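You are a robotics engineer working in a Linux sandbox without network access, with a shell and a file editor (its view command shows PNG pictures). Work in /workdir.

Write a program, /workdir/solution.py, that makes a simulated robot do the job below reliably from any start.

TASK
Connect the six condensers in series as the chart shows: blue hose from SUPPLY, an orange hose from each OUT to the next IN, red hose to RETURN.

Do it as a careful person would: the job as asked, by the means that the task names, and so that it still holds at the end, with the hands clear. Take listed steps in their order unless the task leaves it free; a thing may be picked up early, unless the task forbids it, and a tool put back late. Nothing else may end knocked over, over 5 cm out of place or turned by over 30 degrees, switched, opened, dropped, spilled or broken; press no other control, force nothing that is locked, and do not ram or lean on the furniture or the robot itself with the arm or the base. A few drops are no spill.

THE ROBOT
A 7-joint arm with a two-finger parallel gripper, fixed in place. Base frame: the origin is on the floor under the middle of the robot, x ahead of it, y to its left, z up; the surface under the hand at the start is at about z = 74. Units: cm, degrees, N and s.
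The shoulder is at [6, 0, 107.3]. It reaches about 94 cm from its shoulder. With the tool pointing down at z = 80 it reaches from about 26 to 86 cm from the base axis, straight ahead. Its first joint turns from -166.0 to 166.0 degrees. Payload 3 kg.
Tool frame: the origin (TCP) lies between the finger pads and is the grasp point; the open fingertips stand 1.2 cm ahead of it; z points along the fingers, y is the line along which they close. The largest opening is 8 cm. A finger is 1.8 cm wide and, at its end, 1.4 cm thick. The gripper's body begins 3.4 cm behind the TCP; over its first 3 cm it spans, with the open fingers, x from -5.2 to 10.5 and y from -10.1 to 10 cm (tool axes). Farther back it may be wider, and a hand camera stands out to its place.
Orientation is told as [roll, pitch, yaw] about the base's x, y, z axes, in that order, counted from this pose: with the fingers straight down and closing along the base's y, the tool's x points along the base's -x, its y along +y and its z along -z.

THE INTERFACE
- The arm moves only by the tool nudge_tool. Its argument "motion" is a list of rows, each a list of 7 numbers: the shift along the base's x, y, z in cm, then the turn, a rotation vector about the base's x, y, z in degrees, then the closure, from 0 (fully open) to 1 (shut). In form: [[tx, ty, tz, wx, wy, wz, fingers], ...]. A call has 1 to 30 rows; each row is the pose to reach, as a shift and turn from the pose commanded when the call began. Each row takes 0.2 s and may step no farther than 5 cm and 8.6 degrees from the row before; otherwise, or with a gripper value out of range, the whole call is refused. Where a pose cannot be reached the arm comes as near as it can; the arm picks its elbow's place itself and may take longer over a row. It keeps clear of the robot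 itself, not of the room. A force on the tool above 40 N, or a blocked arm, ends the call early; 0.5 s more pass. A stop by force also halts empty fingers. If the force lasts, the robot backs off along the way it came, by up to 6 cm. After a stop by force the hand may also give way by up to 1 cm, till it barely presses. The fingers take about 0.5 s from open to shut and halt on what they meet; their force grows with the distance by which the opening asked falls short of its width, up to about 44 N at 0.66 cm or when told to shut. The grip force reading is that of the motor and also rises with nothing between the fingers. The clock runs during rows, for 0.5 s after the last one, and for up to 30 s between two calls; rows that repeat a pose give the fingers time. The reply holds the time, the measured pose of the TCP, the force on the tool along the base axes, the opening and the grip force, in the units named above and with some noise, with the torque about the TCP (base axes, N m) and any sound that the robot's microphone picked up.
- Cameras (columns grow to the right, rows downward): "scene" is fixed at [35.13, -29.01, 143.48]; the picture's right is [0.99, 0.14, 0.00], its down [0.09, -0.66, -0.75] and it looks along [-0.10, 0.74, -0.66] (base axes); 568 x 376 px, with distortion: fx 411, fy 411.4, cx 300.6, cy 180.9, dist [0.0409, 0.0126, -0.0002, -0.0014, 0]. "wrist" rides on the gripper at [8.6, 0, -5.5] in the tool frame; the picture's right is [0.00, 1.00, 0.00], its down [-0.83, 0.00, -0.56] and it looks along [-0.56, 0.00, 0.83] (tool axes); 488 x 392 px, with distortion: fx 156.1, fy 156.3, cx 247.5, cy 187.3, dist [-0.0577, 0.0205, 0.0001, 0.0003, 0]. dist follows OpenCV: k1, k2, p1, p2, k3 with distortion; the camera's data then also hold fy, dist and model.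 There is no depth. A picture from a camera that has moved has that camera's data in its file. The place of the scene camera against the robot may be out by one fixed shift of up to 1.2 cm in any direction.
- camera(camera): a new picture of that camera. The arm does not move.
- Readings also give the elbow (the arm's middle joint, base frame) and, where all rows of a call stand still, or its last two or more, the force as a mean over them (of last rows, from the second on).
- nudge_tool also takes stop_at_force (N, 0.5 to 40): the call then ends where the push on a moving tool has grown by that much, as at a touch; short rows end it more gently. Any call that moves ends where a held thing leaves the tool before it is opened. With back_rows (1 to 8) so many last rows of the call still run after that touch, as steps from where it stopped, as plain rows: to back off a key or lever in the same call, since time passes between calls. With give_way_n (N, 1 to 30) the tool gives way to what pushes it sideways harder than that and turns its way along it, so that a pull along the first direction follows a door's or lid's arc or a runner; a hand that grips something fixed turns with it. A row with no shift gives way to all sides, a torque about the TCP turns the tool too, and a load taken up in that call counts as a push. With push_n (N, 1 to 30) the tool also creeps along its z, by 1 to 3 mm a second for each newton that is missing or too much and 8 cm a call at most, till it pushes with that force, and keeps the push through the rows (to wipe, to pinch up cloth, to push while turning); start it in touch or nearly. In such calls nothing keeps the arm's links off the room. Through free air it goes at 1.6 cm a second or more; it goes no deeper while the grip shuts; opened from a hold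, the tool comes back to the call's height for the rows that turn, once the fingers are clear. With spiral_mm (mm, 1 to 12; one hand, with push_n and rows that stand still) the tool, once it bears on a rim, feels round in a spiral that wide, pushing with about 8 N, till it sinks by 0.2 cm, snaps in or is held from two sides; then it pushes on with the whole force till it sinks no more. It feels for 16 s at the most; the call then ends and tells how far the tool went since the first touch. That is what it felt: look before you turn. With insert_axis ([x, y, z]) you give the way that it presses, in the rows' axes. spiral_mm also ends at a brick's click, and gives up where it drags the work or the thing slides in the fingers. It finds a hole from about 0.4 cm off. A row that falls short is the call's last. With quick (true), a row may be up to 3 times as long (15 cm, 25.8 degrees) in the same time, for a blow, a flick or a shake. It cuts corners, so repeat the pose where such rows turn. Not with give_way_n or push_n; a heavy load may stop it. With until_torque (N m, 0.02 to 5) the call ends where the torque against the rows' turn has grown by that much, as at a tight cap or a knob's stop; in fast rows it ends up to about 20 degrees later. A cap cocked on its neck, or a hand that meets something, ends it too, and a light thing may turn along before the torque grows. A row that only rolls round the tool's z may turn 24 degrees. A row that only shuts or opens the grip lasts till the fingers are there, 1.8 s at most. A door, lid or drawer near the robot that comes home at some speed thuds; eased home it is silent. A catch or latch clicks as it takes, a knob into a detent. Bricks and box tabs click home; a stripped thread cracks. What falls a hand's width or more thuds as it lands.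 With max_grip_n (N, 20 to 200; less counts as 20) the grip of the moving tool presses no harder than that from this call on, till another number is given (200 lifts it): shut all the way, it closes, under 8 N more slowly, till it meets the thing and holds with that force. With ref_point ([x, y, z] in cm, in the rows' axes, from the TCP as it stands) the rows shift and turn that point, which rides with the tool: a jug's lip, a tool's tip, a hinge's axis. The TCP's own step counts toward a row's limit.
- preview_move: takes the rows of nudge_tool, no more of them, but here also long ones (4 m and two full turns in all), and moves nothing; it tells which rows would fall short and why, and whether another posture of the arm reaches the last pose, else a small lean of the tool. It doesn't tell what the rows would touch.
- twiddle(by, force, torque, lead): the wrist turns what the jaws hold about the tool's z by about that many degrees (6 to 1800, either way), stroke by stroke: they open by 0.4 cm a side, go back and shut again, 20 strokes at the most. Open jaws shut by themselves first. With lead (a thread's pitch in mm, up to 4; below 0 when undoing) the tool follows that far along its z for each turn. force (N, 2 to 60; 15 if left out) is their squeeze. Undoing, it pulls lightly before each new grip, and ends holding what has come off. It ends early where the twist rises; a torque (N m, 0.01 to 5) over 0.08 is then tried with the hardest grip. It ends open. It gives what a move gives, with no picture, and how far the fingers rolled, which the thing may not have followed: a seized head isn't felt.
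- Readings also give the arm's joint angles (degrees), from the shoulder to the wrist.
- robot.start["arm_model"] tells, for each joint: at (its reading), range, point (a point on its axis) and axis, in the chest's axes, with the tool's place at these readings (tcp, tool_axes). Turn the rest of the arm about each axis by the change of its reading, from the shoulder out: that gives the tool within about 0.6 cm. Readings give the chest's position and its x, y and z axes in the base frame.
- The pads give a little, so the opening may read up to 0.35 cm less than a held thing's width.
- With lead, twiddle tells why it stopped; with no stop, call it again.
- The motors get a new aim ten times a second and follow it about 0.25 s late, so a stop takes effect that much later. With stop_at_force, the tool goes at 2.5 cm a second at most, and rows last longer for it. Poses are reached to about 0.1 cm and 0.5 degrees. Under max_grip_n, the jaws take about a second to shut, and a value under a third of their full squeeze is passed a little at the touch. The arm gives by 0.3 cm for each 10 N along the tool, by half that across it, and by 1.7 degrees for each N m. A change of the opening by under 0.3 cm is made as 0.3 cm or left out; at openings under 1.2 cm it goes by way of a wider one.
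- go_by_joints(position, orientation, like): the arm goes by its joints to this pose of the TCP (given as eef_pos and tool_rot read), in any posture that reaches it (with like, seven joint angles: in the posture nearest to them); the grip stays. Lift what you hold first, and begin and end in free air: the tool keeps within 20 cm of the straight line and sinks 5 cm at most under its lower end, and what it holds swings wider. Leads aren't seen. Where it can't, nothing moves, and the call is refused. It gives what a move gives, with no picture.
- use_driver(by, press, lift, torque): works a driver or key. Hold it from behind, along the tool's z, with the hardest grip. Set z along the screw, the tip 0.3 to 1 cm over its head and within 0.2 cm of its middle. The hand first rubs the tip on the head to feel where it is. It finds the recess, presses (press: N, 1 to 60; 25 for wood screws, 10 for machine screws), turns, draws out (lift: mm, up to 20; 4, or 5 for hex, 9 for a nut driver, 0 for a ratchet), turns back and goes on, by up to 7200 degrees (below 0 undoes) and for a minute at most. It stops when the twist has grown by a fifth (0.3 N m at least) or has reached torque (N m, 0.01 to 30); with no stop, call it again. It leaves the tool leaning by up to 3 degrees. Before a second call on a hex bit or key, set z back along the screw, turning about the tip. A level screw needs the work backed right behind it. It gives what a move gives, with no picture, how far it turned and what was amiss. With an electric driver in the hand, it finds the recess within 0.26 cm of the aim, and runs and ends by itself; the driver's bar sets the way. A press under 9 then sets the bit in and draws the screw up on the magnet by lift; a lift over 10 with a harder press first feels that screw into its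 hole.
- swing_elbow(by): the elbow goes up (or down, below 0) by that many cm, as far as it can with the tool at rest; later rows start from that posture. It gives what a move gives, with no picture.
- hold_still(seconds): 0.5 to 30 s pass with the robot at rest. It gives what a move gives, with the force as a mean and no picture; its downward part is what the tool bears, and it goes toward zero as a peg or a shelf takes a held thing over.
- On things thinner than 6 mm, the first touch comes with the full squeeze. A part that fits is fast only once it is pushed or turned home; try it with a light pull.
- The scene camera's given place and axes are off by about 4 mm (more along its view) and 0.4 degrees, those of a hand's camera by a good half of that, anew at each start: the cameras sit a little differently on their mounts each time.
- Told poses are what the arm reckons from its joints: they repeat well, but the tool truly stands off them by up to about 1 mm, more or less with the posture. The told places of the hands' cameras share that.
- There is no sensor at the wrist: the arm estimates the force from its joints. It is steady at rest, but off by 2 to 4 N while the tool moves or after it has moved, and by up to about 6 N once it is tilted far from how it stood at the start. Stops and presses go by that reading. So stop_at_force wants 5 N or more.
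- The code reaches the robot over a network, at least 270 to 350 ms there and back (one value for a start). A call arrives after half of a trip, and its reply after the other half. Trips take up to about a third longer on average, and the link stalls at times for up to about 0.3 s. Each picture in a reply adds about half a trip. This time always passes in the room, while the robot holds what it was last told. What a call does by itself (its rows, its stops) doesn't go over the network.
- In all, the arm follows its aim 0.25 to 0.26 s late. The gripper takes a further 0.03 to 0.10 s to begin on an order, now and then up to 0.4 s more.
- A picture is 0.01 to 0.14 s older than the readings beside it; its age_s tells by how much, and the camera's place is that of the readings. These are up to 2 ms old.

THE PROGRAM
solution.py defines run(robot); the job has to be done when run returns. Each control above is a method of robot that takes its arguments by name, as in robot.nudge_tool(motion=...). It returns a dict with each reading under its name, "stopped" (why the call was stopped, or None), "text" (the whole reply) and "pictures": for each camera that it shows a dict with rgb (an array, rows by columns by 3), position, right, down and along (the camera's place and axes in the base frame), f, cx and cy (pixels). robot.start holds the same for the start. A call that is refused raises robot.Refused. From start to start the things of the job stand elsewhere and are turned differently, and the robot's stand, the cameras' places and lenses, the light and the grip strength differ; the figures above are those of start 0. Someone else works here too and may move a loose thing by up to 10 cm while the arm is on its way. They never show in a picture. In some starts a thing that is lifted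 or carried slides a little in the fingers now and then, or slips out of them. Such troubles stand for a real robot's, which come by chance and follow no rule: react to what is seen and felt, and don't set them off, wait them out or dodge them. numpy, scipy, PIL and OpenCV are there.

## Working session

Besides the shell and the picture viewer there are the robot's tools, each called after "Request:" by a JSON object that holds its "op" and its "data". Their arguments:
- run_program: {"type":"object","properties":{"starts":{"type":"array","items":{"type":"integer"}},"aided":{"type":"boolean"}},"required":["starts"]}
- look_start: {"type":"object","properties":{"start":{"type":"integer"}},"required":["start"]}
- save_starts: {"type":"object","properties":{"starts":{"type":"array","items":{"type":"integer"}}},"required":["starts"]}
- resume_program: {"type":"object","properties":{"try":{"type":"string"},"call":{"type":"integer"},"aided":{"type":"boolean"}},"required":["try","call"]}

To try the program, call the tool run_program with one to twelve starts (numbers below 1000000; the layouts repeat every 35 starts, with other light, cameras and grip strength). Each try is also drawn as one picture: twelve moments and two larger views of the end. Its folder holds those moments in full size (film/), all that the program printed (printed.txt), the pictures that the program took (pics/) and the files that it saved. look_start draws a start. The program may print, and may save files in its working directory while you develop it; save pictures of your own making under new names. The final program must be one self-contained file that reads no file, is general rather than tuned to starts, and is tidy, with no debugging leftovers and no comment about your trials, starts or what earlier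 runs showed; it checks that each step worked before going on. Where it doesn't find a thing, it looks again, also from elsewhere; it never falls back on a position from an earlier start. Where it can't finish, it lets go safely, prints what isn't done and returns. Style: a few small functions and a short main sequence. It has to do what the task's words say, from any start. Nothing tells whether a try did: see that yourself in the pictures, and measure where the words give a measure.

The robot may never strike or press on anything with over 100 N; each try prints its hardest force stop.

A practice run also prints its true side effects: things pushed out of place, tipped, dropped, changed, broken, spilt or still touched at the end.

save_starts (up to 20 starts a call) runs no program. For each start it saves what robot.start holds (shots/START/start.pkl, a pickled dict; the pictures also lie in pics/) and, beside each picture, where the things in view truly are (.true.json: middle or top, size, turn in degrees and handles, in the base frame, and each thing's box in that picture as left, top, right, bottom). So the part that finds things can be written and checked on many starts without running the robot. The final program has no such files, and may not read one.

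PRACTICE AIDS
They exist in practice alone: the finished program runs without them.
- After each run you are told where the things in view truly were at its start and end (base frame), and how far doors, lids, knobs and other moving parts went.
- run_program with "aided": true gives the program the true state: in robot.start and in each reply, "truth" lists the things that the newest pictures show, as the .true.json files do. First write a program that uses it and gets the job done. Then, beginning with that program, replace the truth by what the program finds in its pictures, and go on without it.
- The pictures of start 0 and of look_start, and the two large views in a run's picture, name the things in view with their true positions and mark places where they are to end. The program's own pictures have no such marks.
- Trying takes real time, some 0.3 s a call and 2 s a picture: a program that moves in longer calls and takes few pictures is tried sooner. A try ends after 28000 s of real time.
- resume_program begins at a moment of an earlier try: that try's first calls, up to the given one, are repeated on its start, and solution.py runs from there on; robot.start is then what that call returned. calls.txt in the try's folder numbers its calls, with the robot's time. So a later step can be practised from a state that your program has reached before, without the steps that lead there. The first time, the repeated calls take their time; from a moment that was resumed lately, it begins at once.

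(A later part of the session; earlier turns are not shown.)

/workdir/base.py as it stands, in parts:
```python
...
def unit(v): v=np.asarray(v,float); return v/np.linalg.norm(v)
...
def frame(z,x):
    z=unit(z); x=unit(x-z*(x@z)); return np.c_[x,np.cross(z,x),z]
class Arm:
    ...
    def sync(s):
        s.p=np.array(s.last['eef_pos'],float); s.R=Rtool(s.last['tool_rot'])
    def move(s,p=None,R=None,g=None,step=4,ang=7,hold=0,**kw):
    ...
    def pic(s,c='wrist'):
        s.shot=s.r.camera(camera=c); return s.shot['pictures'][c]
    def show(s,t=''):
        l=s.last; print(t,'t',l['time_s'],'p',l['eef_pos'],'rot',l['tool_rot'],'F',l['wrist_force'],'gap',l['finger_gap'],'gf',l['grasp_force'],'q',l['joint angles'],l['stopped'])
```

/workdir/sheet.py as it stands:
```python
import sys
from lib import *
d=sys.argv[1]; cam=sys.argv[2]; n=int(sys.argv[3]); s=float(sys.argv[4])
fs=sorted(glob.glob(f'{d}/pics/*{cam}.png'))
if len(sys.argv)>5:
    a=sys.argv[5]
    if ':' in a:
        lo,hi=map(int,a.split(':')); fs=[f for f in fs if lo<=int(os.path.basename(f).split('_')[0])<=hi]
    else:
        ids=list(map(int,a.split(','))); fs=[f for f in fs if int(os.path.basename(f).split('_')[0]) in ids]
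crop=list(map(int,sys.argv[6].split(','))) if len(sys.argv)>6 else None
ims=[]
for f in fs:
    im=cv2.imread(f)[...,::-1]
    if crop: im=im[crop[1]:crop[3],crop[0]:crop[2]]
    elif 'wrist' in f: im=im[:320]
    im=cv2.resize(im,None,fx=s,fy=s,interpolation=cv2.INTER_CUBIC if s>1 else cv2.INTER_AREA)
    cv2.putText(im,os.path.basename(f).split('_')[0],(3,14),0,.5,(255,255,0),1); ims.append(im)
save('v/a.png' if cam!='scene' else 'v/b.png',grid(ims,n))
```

View /workdir/v/a.png

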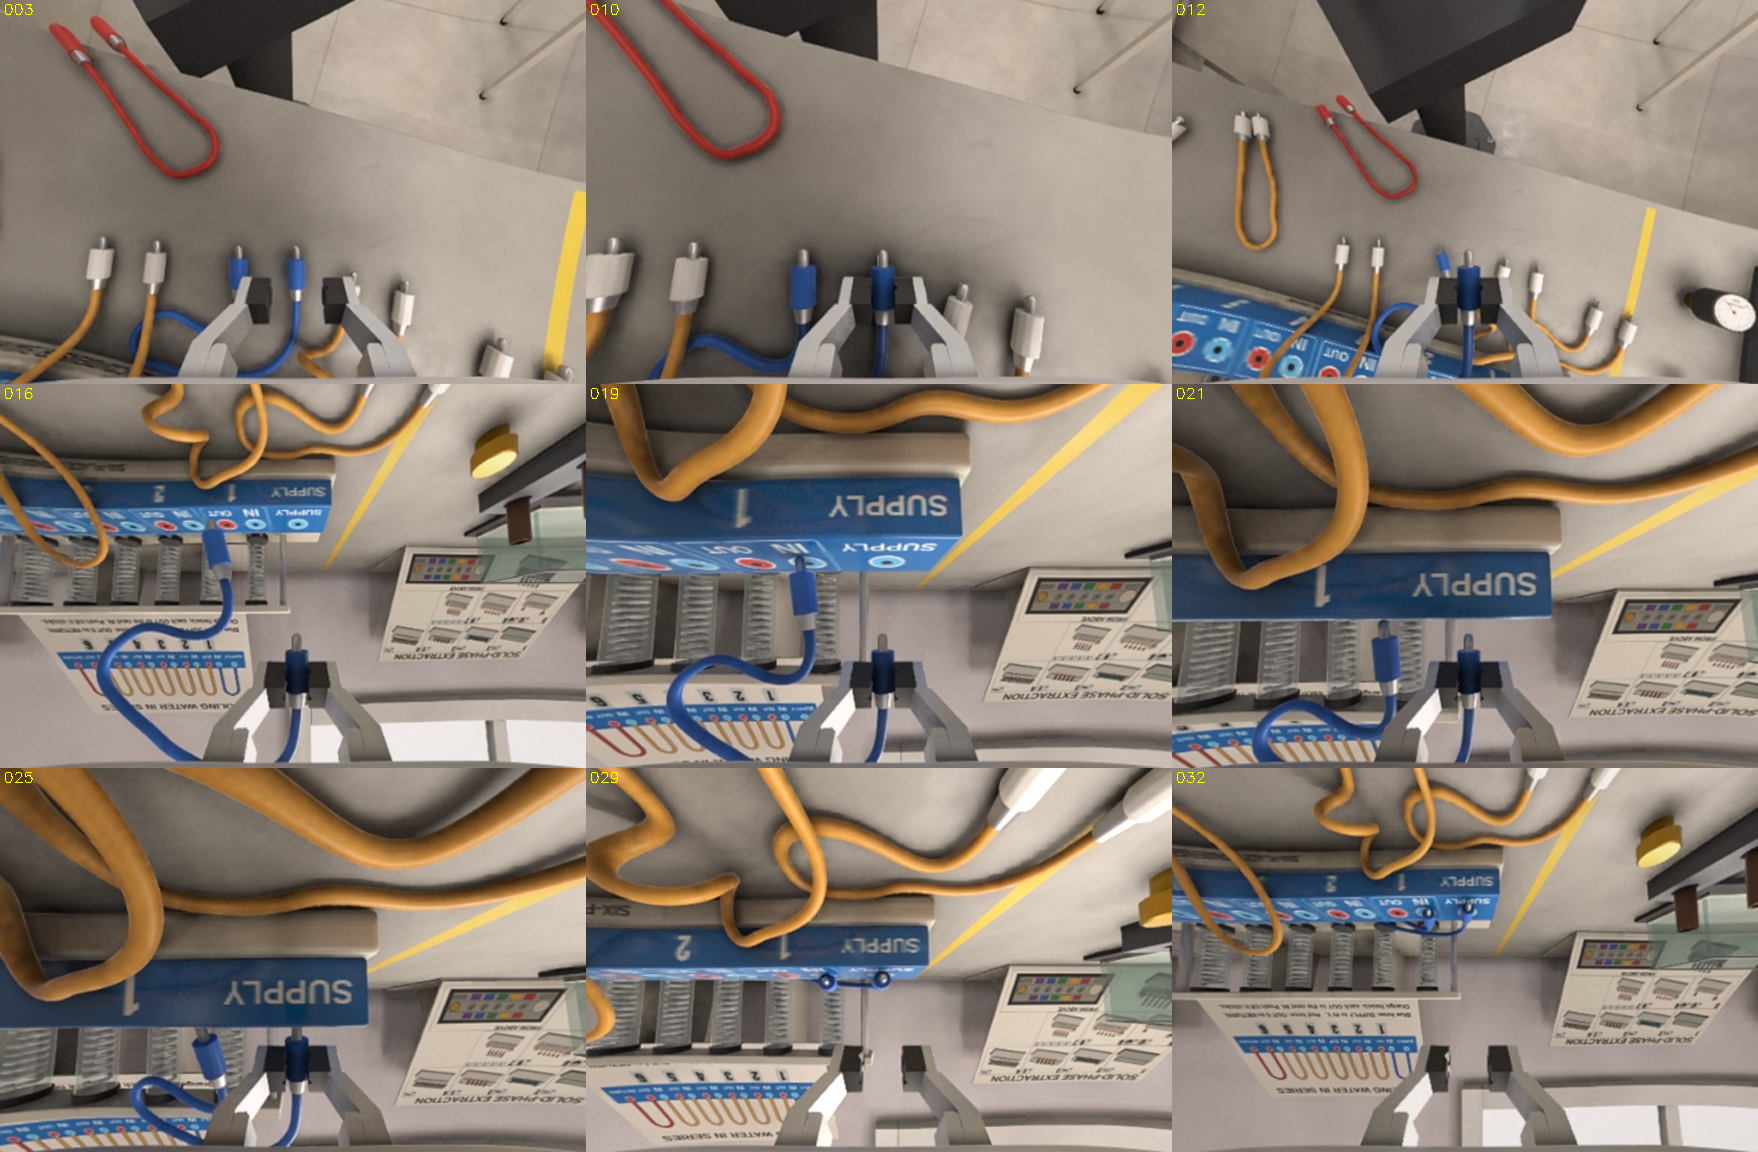

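View /workdir/v/b.png

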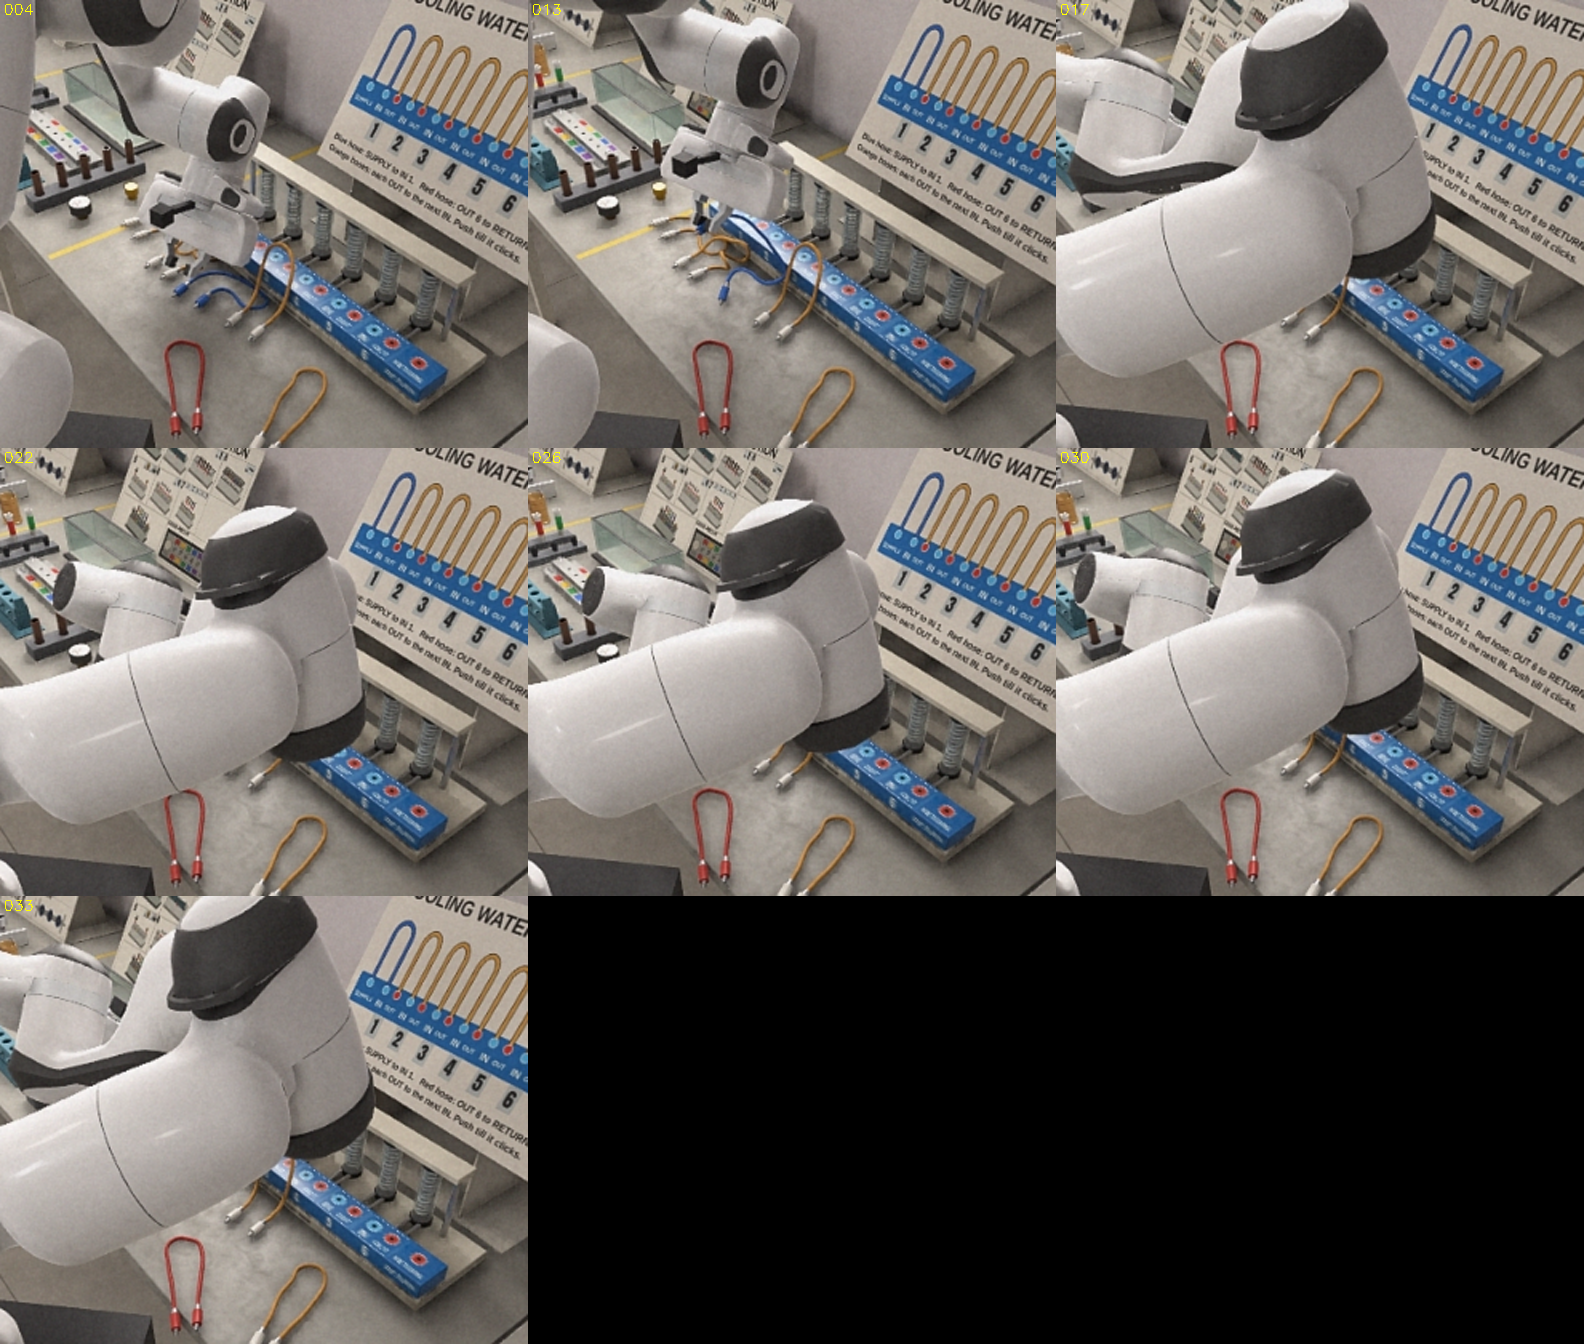

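```bash
cd /workdir && python3 sheet.py runs/007_start0 wrist 3 5 10,12,16,19,21,25 190,130,305,290; cat runs/007_start0/calls.txt
```

```text
1 3.1 s nudge_tool
2 4.6 s nudge_tool
3 4.9 s camera
4 5.4 s camera
5 6.6 s nudge_tool
6 8.5 s nudge_tool
7 9.5 s nudge_tool
8 11.4 s nudge_tool
9 11.7 s camera
10 13.9 s nudge_tool
11 14.2 s camera
12 14.8 s camera
13 21.1 s nudge_tool
14 21.5 s camera
15 22.0 s camera
16 23.5 s nudge_tool
17 23.9 s camera
18 25.1 s nudge_tool
19 25.4 s camera
20 25.9 s camera
21 43.9 s nudge_tool
22 44.3 s camera
23 44.8 s camera
24 47.0 s nudge_tool
25 48.2 s nudge_tool
26 48.6 s camera
27 49.1 s camera
28 50.7 s nudge_tool
29 51.0 s camera
30 51.5 s camera
```

View /workdir/v/a.png

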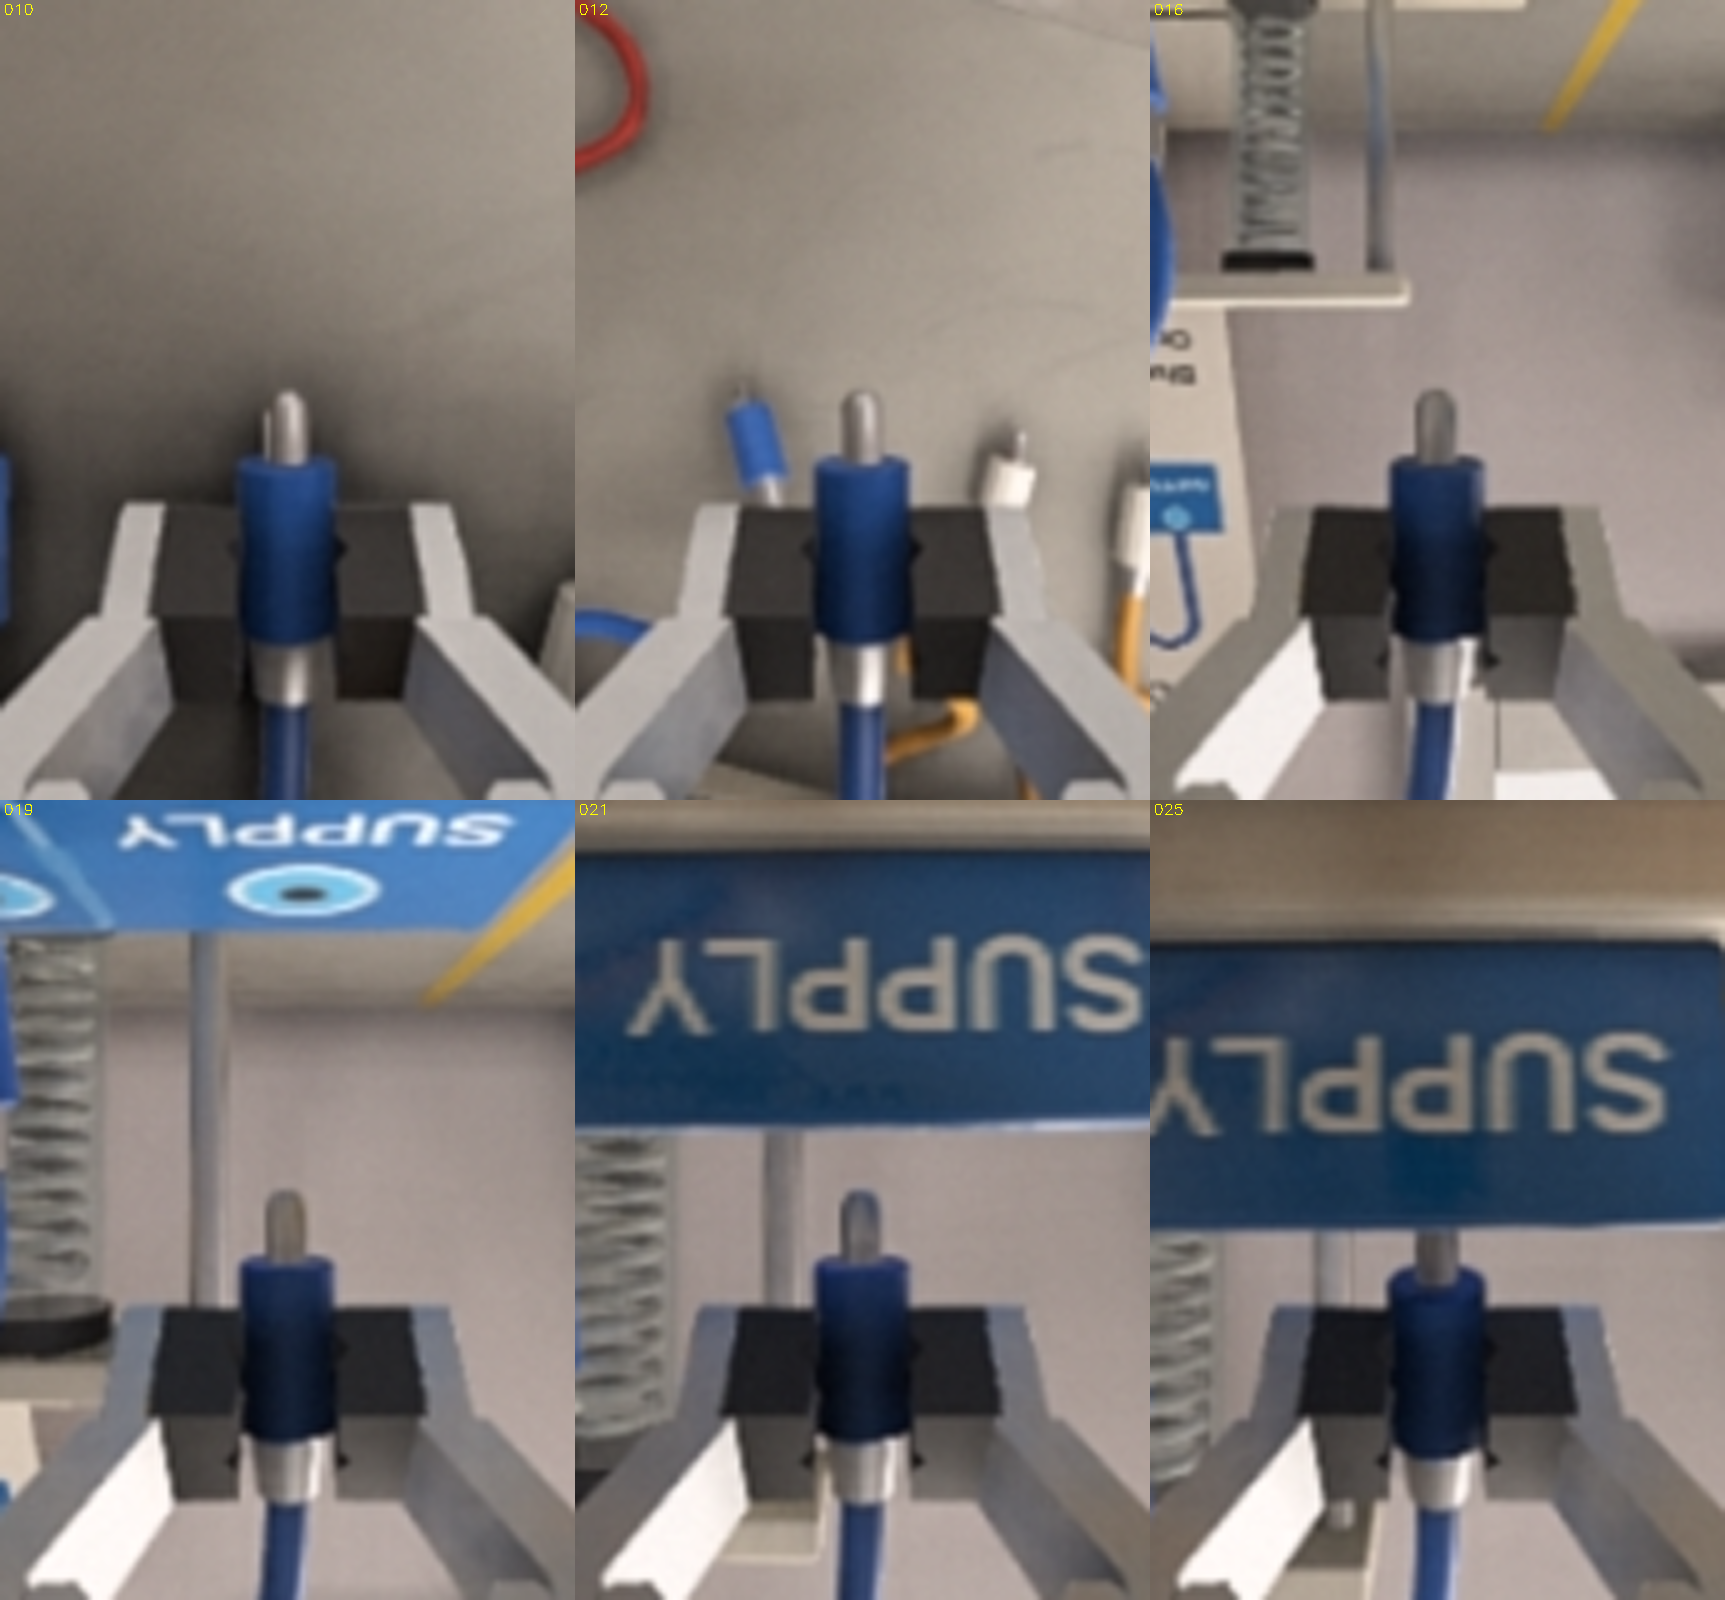

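```bash
cd /workdir && cat > e4.py <<'EOF'
def run(robot):
    a=Arm(robot); a.g=1
    S=np.array([16.09,64.78,78.9]); E=np.array([50.08,31.71,78.9]); u=unit(E-S); Z=np.array([0,0,1.]); n=np.cross(Z,u)
    a.p=np.array([15.411,63.864,82.228]); p0=a.p.copy(); a.R=frame(n*np.cos(np.radians(38))-Z*np.sin(np.radians(38)),-Z)
    def rep(t):
        l=a.last; d=np.array(l['eef_pos'])-p0; F=np.array(l.get('mean force',l['wrist_force']))
        print(t,'u %.2f n %.2f z %.2f  Fu %.1f Fn %.1f Fz %.1f'%(d@u,d@n,l['eef_pos'][2],F@u,F@n,F[2]),l['tool_rot'],l['ft_torque'], 'click' in l['text'])
        return F
    for du,dn in [(-.24,.6),(-.24,.4),(-.24,.2),(-.24,0),(-.24,-.2),(-.24,-.4)]:
        q=p0+du*u+dn*n; q[2]=81.9; a.move(q,hold=2); F0=rep(f'{du} {dn} up')
        q[2]=81.3; a.move(q,step=.2,hold=3); F=rep('   down')
        if F[2]-F0[2]<4:
            a.pic()
            for z in (81.1,80.9,80.7,80.55,80.4,80.25,80.1):
                q[2]=z; a.move(q,step=.2,hold=3); F=rep('   push'); a.pic()
                if 'click' in a.last['text']: print(a.last['text'])
                if F[2]>25: break
            break
        q[2]=81.9; a.move(q)
    a.move(g=0.75,hold=2); a.show('open')
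    a.move(a.p-a.R[:,2]*6); a.pic()
    a.move(a.p+Z*8-n*5); a.pic()
EOF
cat base.py e4.py > solution.py
```

```text
(no output)
```

Request:
{"op": "resume_program", "data": {"try": "runs/007_start0", "call": 18}}

```text
start 0: the program ran to its end; ended at 51 s after 22 calls; force stops 0; side effects: none; picture: runs/008_start0/film.png
truly, at the start (base frame, cm): blue hose middle [23.0, 48.5, 74.4]; hose coupling middle [15.0, 46.8, 74.6], turned -29.0 degrees; hose coupling middle [18.8, 44.6, 74.6], turned -29.0 degrees; orange hose middle [10.7, 61.5, 74.4]; hose coupling middle [2.4, 63.6, 74.6], turned -52.0 degrees; hose coupling middle [5.2, 60.1, 74.6], turned -51.0 degrees; orange hose middle [15.9, 55.0, 75.7]; hose coupling middle [9.1, 53.0, 74.7], turned -38.0 degrees; hose coupling middle [12.4, 50.3, 74.7], turned -42.0 degrees; orange hose middle [34.9, 26.7, 74.4]; hose coupling middle [30.3, 19.1, 74.6], turned -18.0 degrees; hose coupling middle [32.2, 18.0, 74.6], turned -29.0 degrees; orange hose middle [29.6, 45.9, 78.6]; hose coupling middle [24.3, 41.1, 74.7], turned -33.0 degrees; hose coupling middle [28.1, 38.8, 74.6], turned -33.0 degrees; orange hose middle [48.7, 16.4, 74.4]
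truly, at the end (base frame, cm): blue hose middle [21.6, 61.4, 85.6]; hose coupling middle [16.3, 65.0, 80.3], turned -43.0 degrees; hose coupling middle [19.1, 61.3, 80.7], turned -41.0 degrees; orange hose middle [10.7, 61.5, 74.4]; hose coupling middle [2.4, 63.6, 74.6], turned -52.0 degrees; hose coupling middle [5.1, 60.1, 74.7], turned -51.0 degrees; orange hose middle [15.9, 54.9, 75.7]; hose coupling middle [12.3, 50.4, 74.6], turned -45.0 degrees; orange hose middle [34.9, 26.7, 74.4]; hose coupling middle [30.3, 19.1, 74.6], turned -18.0 degrees; hose coupling middle [32.2, 18.0, 74.6], turned -29.0 degrees; orange hose middle [29.6, 45.9, 78.5]; hose coupling middle [24.3, 41.1, 74.7], turned -33.0 degrees; hose coupling middle [28.1, 38.7, 74.7], turned -34.0 degrees; orange hose middle [48.7, 16.4, 74.4]; hose coupling middle [39.6, 14.9, 74.6], turned -67.0 degrees
-0.24 0.6 up u -0.16 n 0.54 z 81.93  Fu -3.9 Fn -1.1 Fz 1.3 [0.4, -52.0, 45.5] [-0.13, -0.34, -0.43] False
   down u -0.12 n 0.51 z 81.36  Fu -3.1 Fn -2.1 Fz 3.6 [0.4, -52.0, 45.5] [0.02, -0.19, -0.45] False
   push u -0.14 n 0.50 z 81.29  Fu -2.9 Fn -1.4 Fz 5.5 [0.4, -52.1, 45.5] [0.02, -0.25, -0.4] False
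   push u -0.12 n 0.51 z 81.18  Fu -2.6 Fn -1.9 Fz 9.0 [0.4, -52.3, 45.5] [0.04, -0.33, -0.32] False
   push u -0.13 n 0.49 z 81.03  Fu -1.9 Fn -1.8 Fz 10.7 [0.4, -52.3, 45.5] [0.12, -0.27, -0.37] False
   push u -0.13 n 0.49 z 80.99  Fu -1.7 Fn -2.1 Fz 12.6 [0.4, -52.4, 45.5] [0.13, -0.24, -0.37] False
   push u -0.13 n 0.49 z 80.97  Fu -1.3 Fn -2.1 Fz 14.9 [0.5, -52.5, 45.5] [0.14, -0.23, -0.35] False
   push u -0.13 n 0.49 z 80.92  Fu -1.0 Fn -2.1 Fz 17.3 [0.5, -52.6, 45.5] [0.09, -0.26, -0.4] False
   push u -0.14 n 0.51 z 80.89  Fu -0.2 Fn -2.7 Fz 20.3 [0.5, -52.7, 45.4] [0.11, -0.29, -0.41] False
open t 47.2 p [15.68, 64.31, 80.98] rot [0.5, -52.7, 45.4] F [-3.2, 1.7, 0.9] gap 2.04 gf 0.0 q [21.8, 76.6, 69.1, 119.7, -142.7, 77.3, 111.8] None
```

```bash
cd /workdir; ls runs/008_start0/pics; python3 sheet.py runs/008_start0 wrist 4 3.6 1:99 170,130,290,280
```

```text
026_wrist.json
026_wrist.png
028_wrist.json
028_wrist.png
031_wrist.json
031_wrist.png
033_wrist.json
033_wrist.png
035_wrist.json
035_wrist.png
038_wrist.json
038_wrist.png
040_wrist.json
040_wrist.png
042_wrist.json
042_wrist.png
046_wrist.json
046_wrist.png
048_wrist.json
048_wrist.png
```

View /workdir/v/a.png

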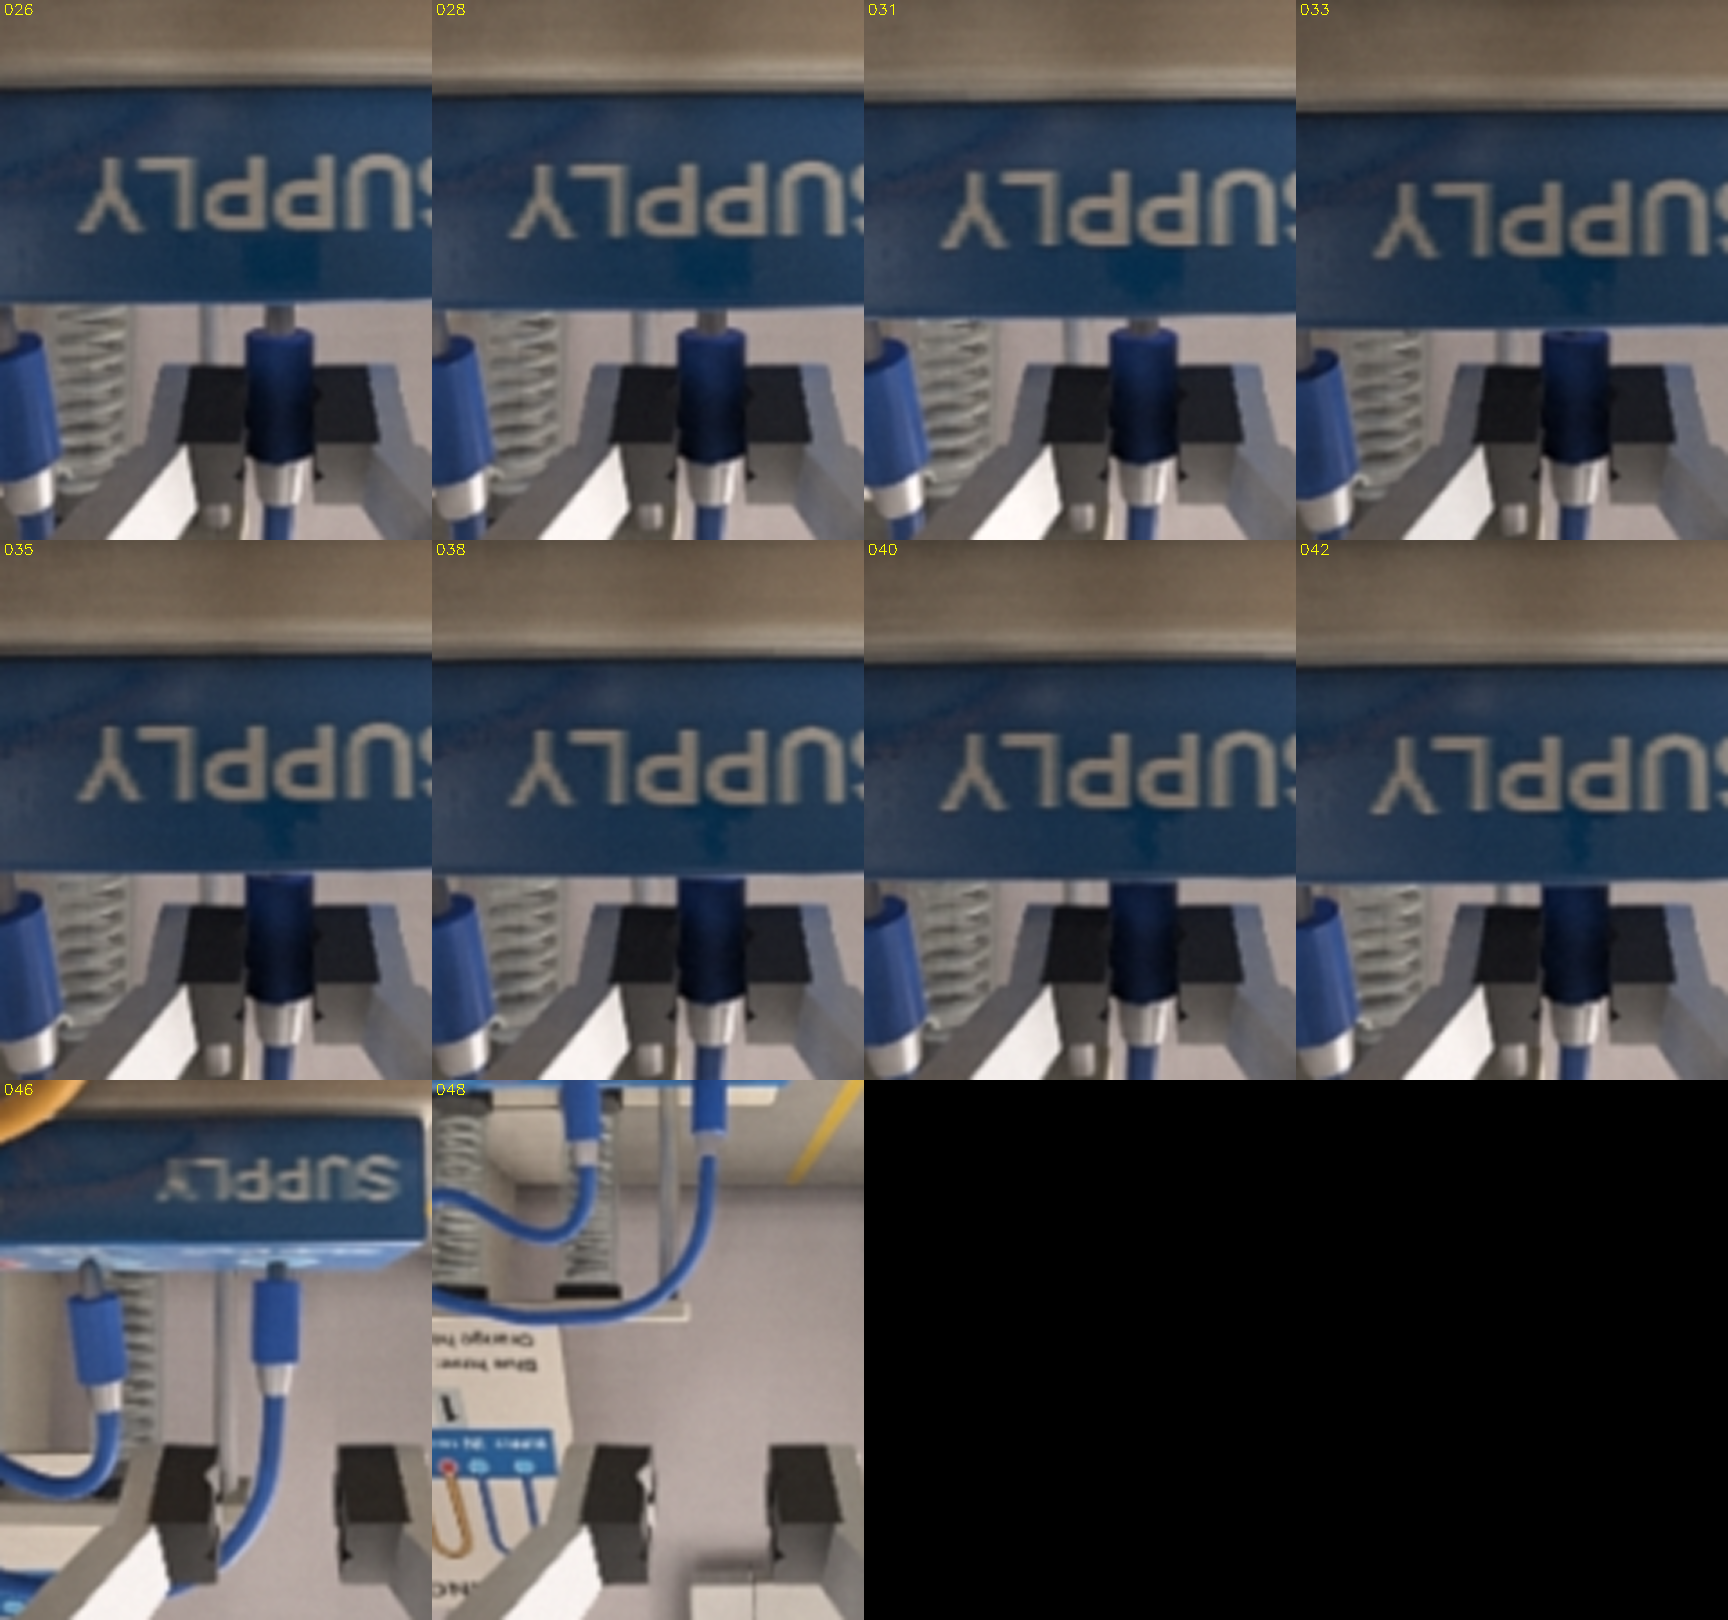

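```bash
cd /workdir && cat runs/008_start0/calls.txt | tail -26; cat > e4.py <<'EOF'
def run(robot):
    a=Arm(robot); a.g=1
    S=np.array([16.09,64.78,78.9]); E=np.array([50.08,31.71,78.9]); u=unit(E-S); Z=np.array([0,0,1.]); n=np.cross(Z,u)
    p0=np.array([15.411,63.864,82.228]); a.R=frame(n*np.cos(np.radians(38))-Z*np.sin(np.radians(38)),-Z)
    def rep(t):
        l=a.last; d=np.array(l['eef_pos'])-p0; F=np.array(l.get('mean force',l['wrist_force']))
        print(t,'u %.2f n %.2f z %.2f  Fu %.1f Fn %.1f Fz %.1f'%(d@u,d@n,l['eef_pos'][2],F@u,F@n,F[2]),l['tool_rot'],l['ft_torque'], 'click' in l['text'])
        return F
    q=p0-.24*u+.6*n; q[2]=80.1; a.p=q.copy()
    for z in np.arange(79.95,79,-.15):
        q[2]=z; a.move(q,step=.2,hold=3); F=rep('   push %.2f'%z)
        if 'click' in a.last['text']: print(a.last['text']); break
        if F[2]>34: break
    a.pic(); a.sync()
    a.move(g=0.75,hold=2); a.show('open')
    a.move(a.p-a.R[:,2]*6); a.pic()
    a.move(a.p+Z*8-n*5); a.pic()
EOF
cat base.py e4.py > solution.py
```

```text
15 22.0 s camera
16 23.5 s nudge_tool
17 23.9 s camera
18 25.1 s nudge_tool
19 26.5 s nudge_tool
20 28.8 s nudge_tool
21 29.1 s camera
22 31.2 s nudge_tool
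23 31.5 s camera
24 33.3 s nudge_tool
25 33.6 s camera
26 35.6 s nudge_tool
27 36.0 s camera
28 37.8 s nudge_tool
29 38.1 s camera
30 40.0 s nudge_tool
31 40.3 s camera
32 42.1 s nudge_tool
33 42.4 s camera
34 44.2 s nudge_tool
35 44.6 s camera
36 47.2 s nudge_tool
37 48.5 s nudge_tool
38 48.8 s camera
39 50.4 s nudge_tool
40 50.8 s camera
```

Request:
{"op": "resume_program", "data": {"try": "runs/008_start0", "call": 35}}

```text
start 0: the program ran to its end; ended at 63 s after 13 calls; force stops 0; side effects: none; picture: runs/009_start0/film.png
truly, at the start (base frame, cm): blue hose middle [23.0, 48.5, 74.4]; hose coupling middle [15.0, 46.8, 74.6], turned -29.0 degrees; hose coupling middle [18.8, 44.6, 74.6], turned -29.0 degrees; orange hose middle [10.7, 61.5, 74.4]; hose coupling middle [2.4, 63.6, 74.6], turned -52.0 degrees; hose coupling middle [5.2, 60.1, 74.6], turned -51.0 degrees; orange hose middle [15.9, 55.0, 75.7]; hose coupling middle [9.1, 53.0, 74.7], turned -38.0 degrees; hose coupling middle [12.4, 50.3, 74.7], turned -42.0 degrees; orange hose middle [34.9, 26.7, 74.4]; hose coupling middle [30.3, 19.1, 74.6], turned -18.0 degrees; hose coupling middle [32.2, 18.0, 74.6], turned -29.0 degrees; orange hose middle [29.6, 45.9, 78.6]; hose coupling middle [24.3, 41.1, 74.7], turned -33.0 degrees; hose coupling middle [28.1, 38.8, 74.6], turned -33.0 degrees; orange hose middle [48.7, 16.4, 74.4]
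truly, at the end (base frame, cm): blue hose middle [21.4, 61.5, 85.6]; hose coupling middle [16.2, 65.0, 79.8], turned -44.0 degrees; hose coupling middle [19.0, 61.4, 80.7], turned -40.0 degrees; orange hose middle [10.7, 61.5, 74.4]; hose coupling middle [2.4, 63.6, 74.6], turned -52.0 degrees; hose coupling middle [5.1, 60.1, 74.7], turned -51.0 degrees; orange hose middle [15.9, 54.9, 75.7]; hose coupling middle [9.1, 53.0, 74.7], turned -38.0 degrees; hose coupling middle [12.3, 50.4, 74.6], turned -45.0 degrees; orange hose middle [34.9, 26.7, 74.4]; hose coupling middle [30.3, 19.1, 74.6], turned -18.0 degrees; hose coupling middle [32.2, 18.0, 74.6], turned -29.0 degrees; orange hose middle [29.6, 45.9, 78.5]; hose coupling middle [24.3, 41.1, 74.7], turned -33.0 degrees; hose coupling middle [28.1, 38.7, 74.7], turned -34.0 degrees; orange hose middle [48.7, 16.4, 74.4]
   push 79.95 u -0.14 n 0.47 z 80.54  Fu -1.8 Fn -1.8 Fz 14.6 [0.5, -52.5, 45.5] [-0.06, -0.34, -0.42] False
   push 79.80 u -0.15 n 0.47 z 80.53  Fu 1.0 Fn -3.8 Fz 18.9 [0.3, -52.6, 45.5] [-0.11, -0.37, -0.45] False
   push 79.65 u -0.14 n 0.46 z 80.52  Fu -0.4 Fn -2.4 Fz 22.7 [0.5, -52.9, 45.4] [-0.02, -0.38, -0.44] False
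   push 79.50 u -0.15 n 0.46 z 80.52  Fu 2.2 Fn -4.6 Fz 25.5 [0.3, -52.9, 45.4] [-0.05, -0.41, -0.45] False
   push 79.35 u -0.15 n 0.45 z 80.51  Fu 0.2 Fn -4.2 Fz 29.3 [0.6, -53.2, 45.4] [-0.06, -0.39, -0.46] False
   push 79.20 u -0.19 n 0.45 z 80.49  Fu 0.8 Fn -4.7 Fz 31.1 [0.7, -53.3, 45.3] [0.11, -0.51, -0.54] False
   push 79.05 u -0.18 n 0.47 z 80.46  Fu 1.1 Fn -5.2 Fz 35.3 [0.7, -53.5, 45.3] [0.11, -0.52, -0.56] False
open t 59.3 p [15.61, 64.32, 80.47] rot [0.7, -53.5, 45.3] F [-2.9, 3.1, 0.7] gap 2.04 gf 0.0 q [22.3, 76.5, 68.3, 119.6, -143.8, 77.4, 112.8] None
```

```bash
cd /workdir; python3 sheet.py runs/009_start0 wrist 2 2 1:99; cat > e4.py <<'EOF'
def run(robot):
    a=Arm(robot); a.g=1
    S=np.array([16.09,64.78,78.9]); E=np.array([50.08,31.71,78.9]); u=unit(E-S); Z=np.array([0,0,1.]); n=np.cross(Z,u)
    r=robot.nudge_tool(motion=[[0,0,-.15,0,0,0,1]]*4); print(r['text'])
    r=robot.nudge_tool(motion=[[0,0,-.3,0,0,0,1]]*4); print(r['text'])
    for k in range(4):
        r=robot.nudge_tool(motion=[[0,0,.4,0,0,0,1]]*4); print(r['eef_pos'],r['mean force'],r['stopped'],[k for k in r if k not in robot.start])
EOF
cat base.py e4.py > solution.py
```

```text
(no output)
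```

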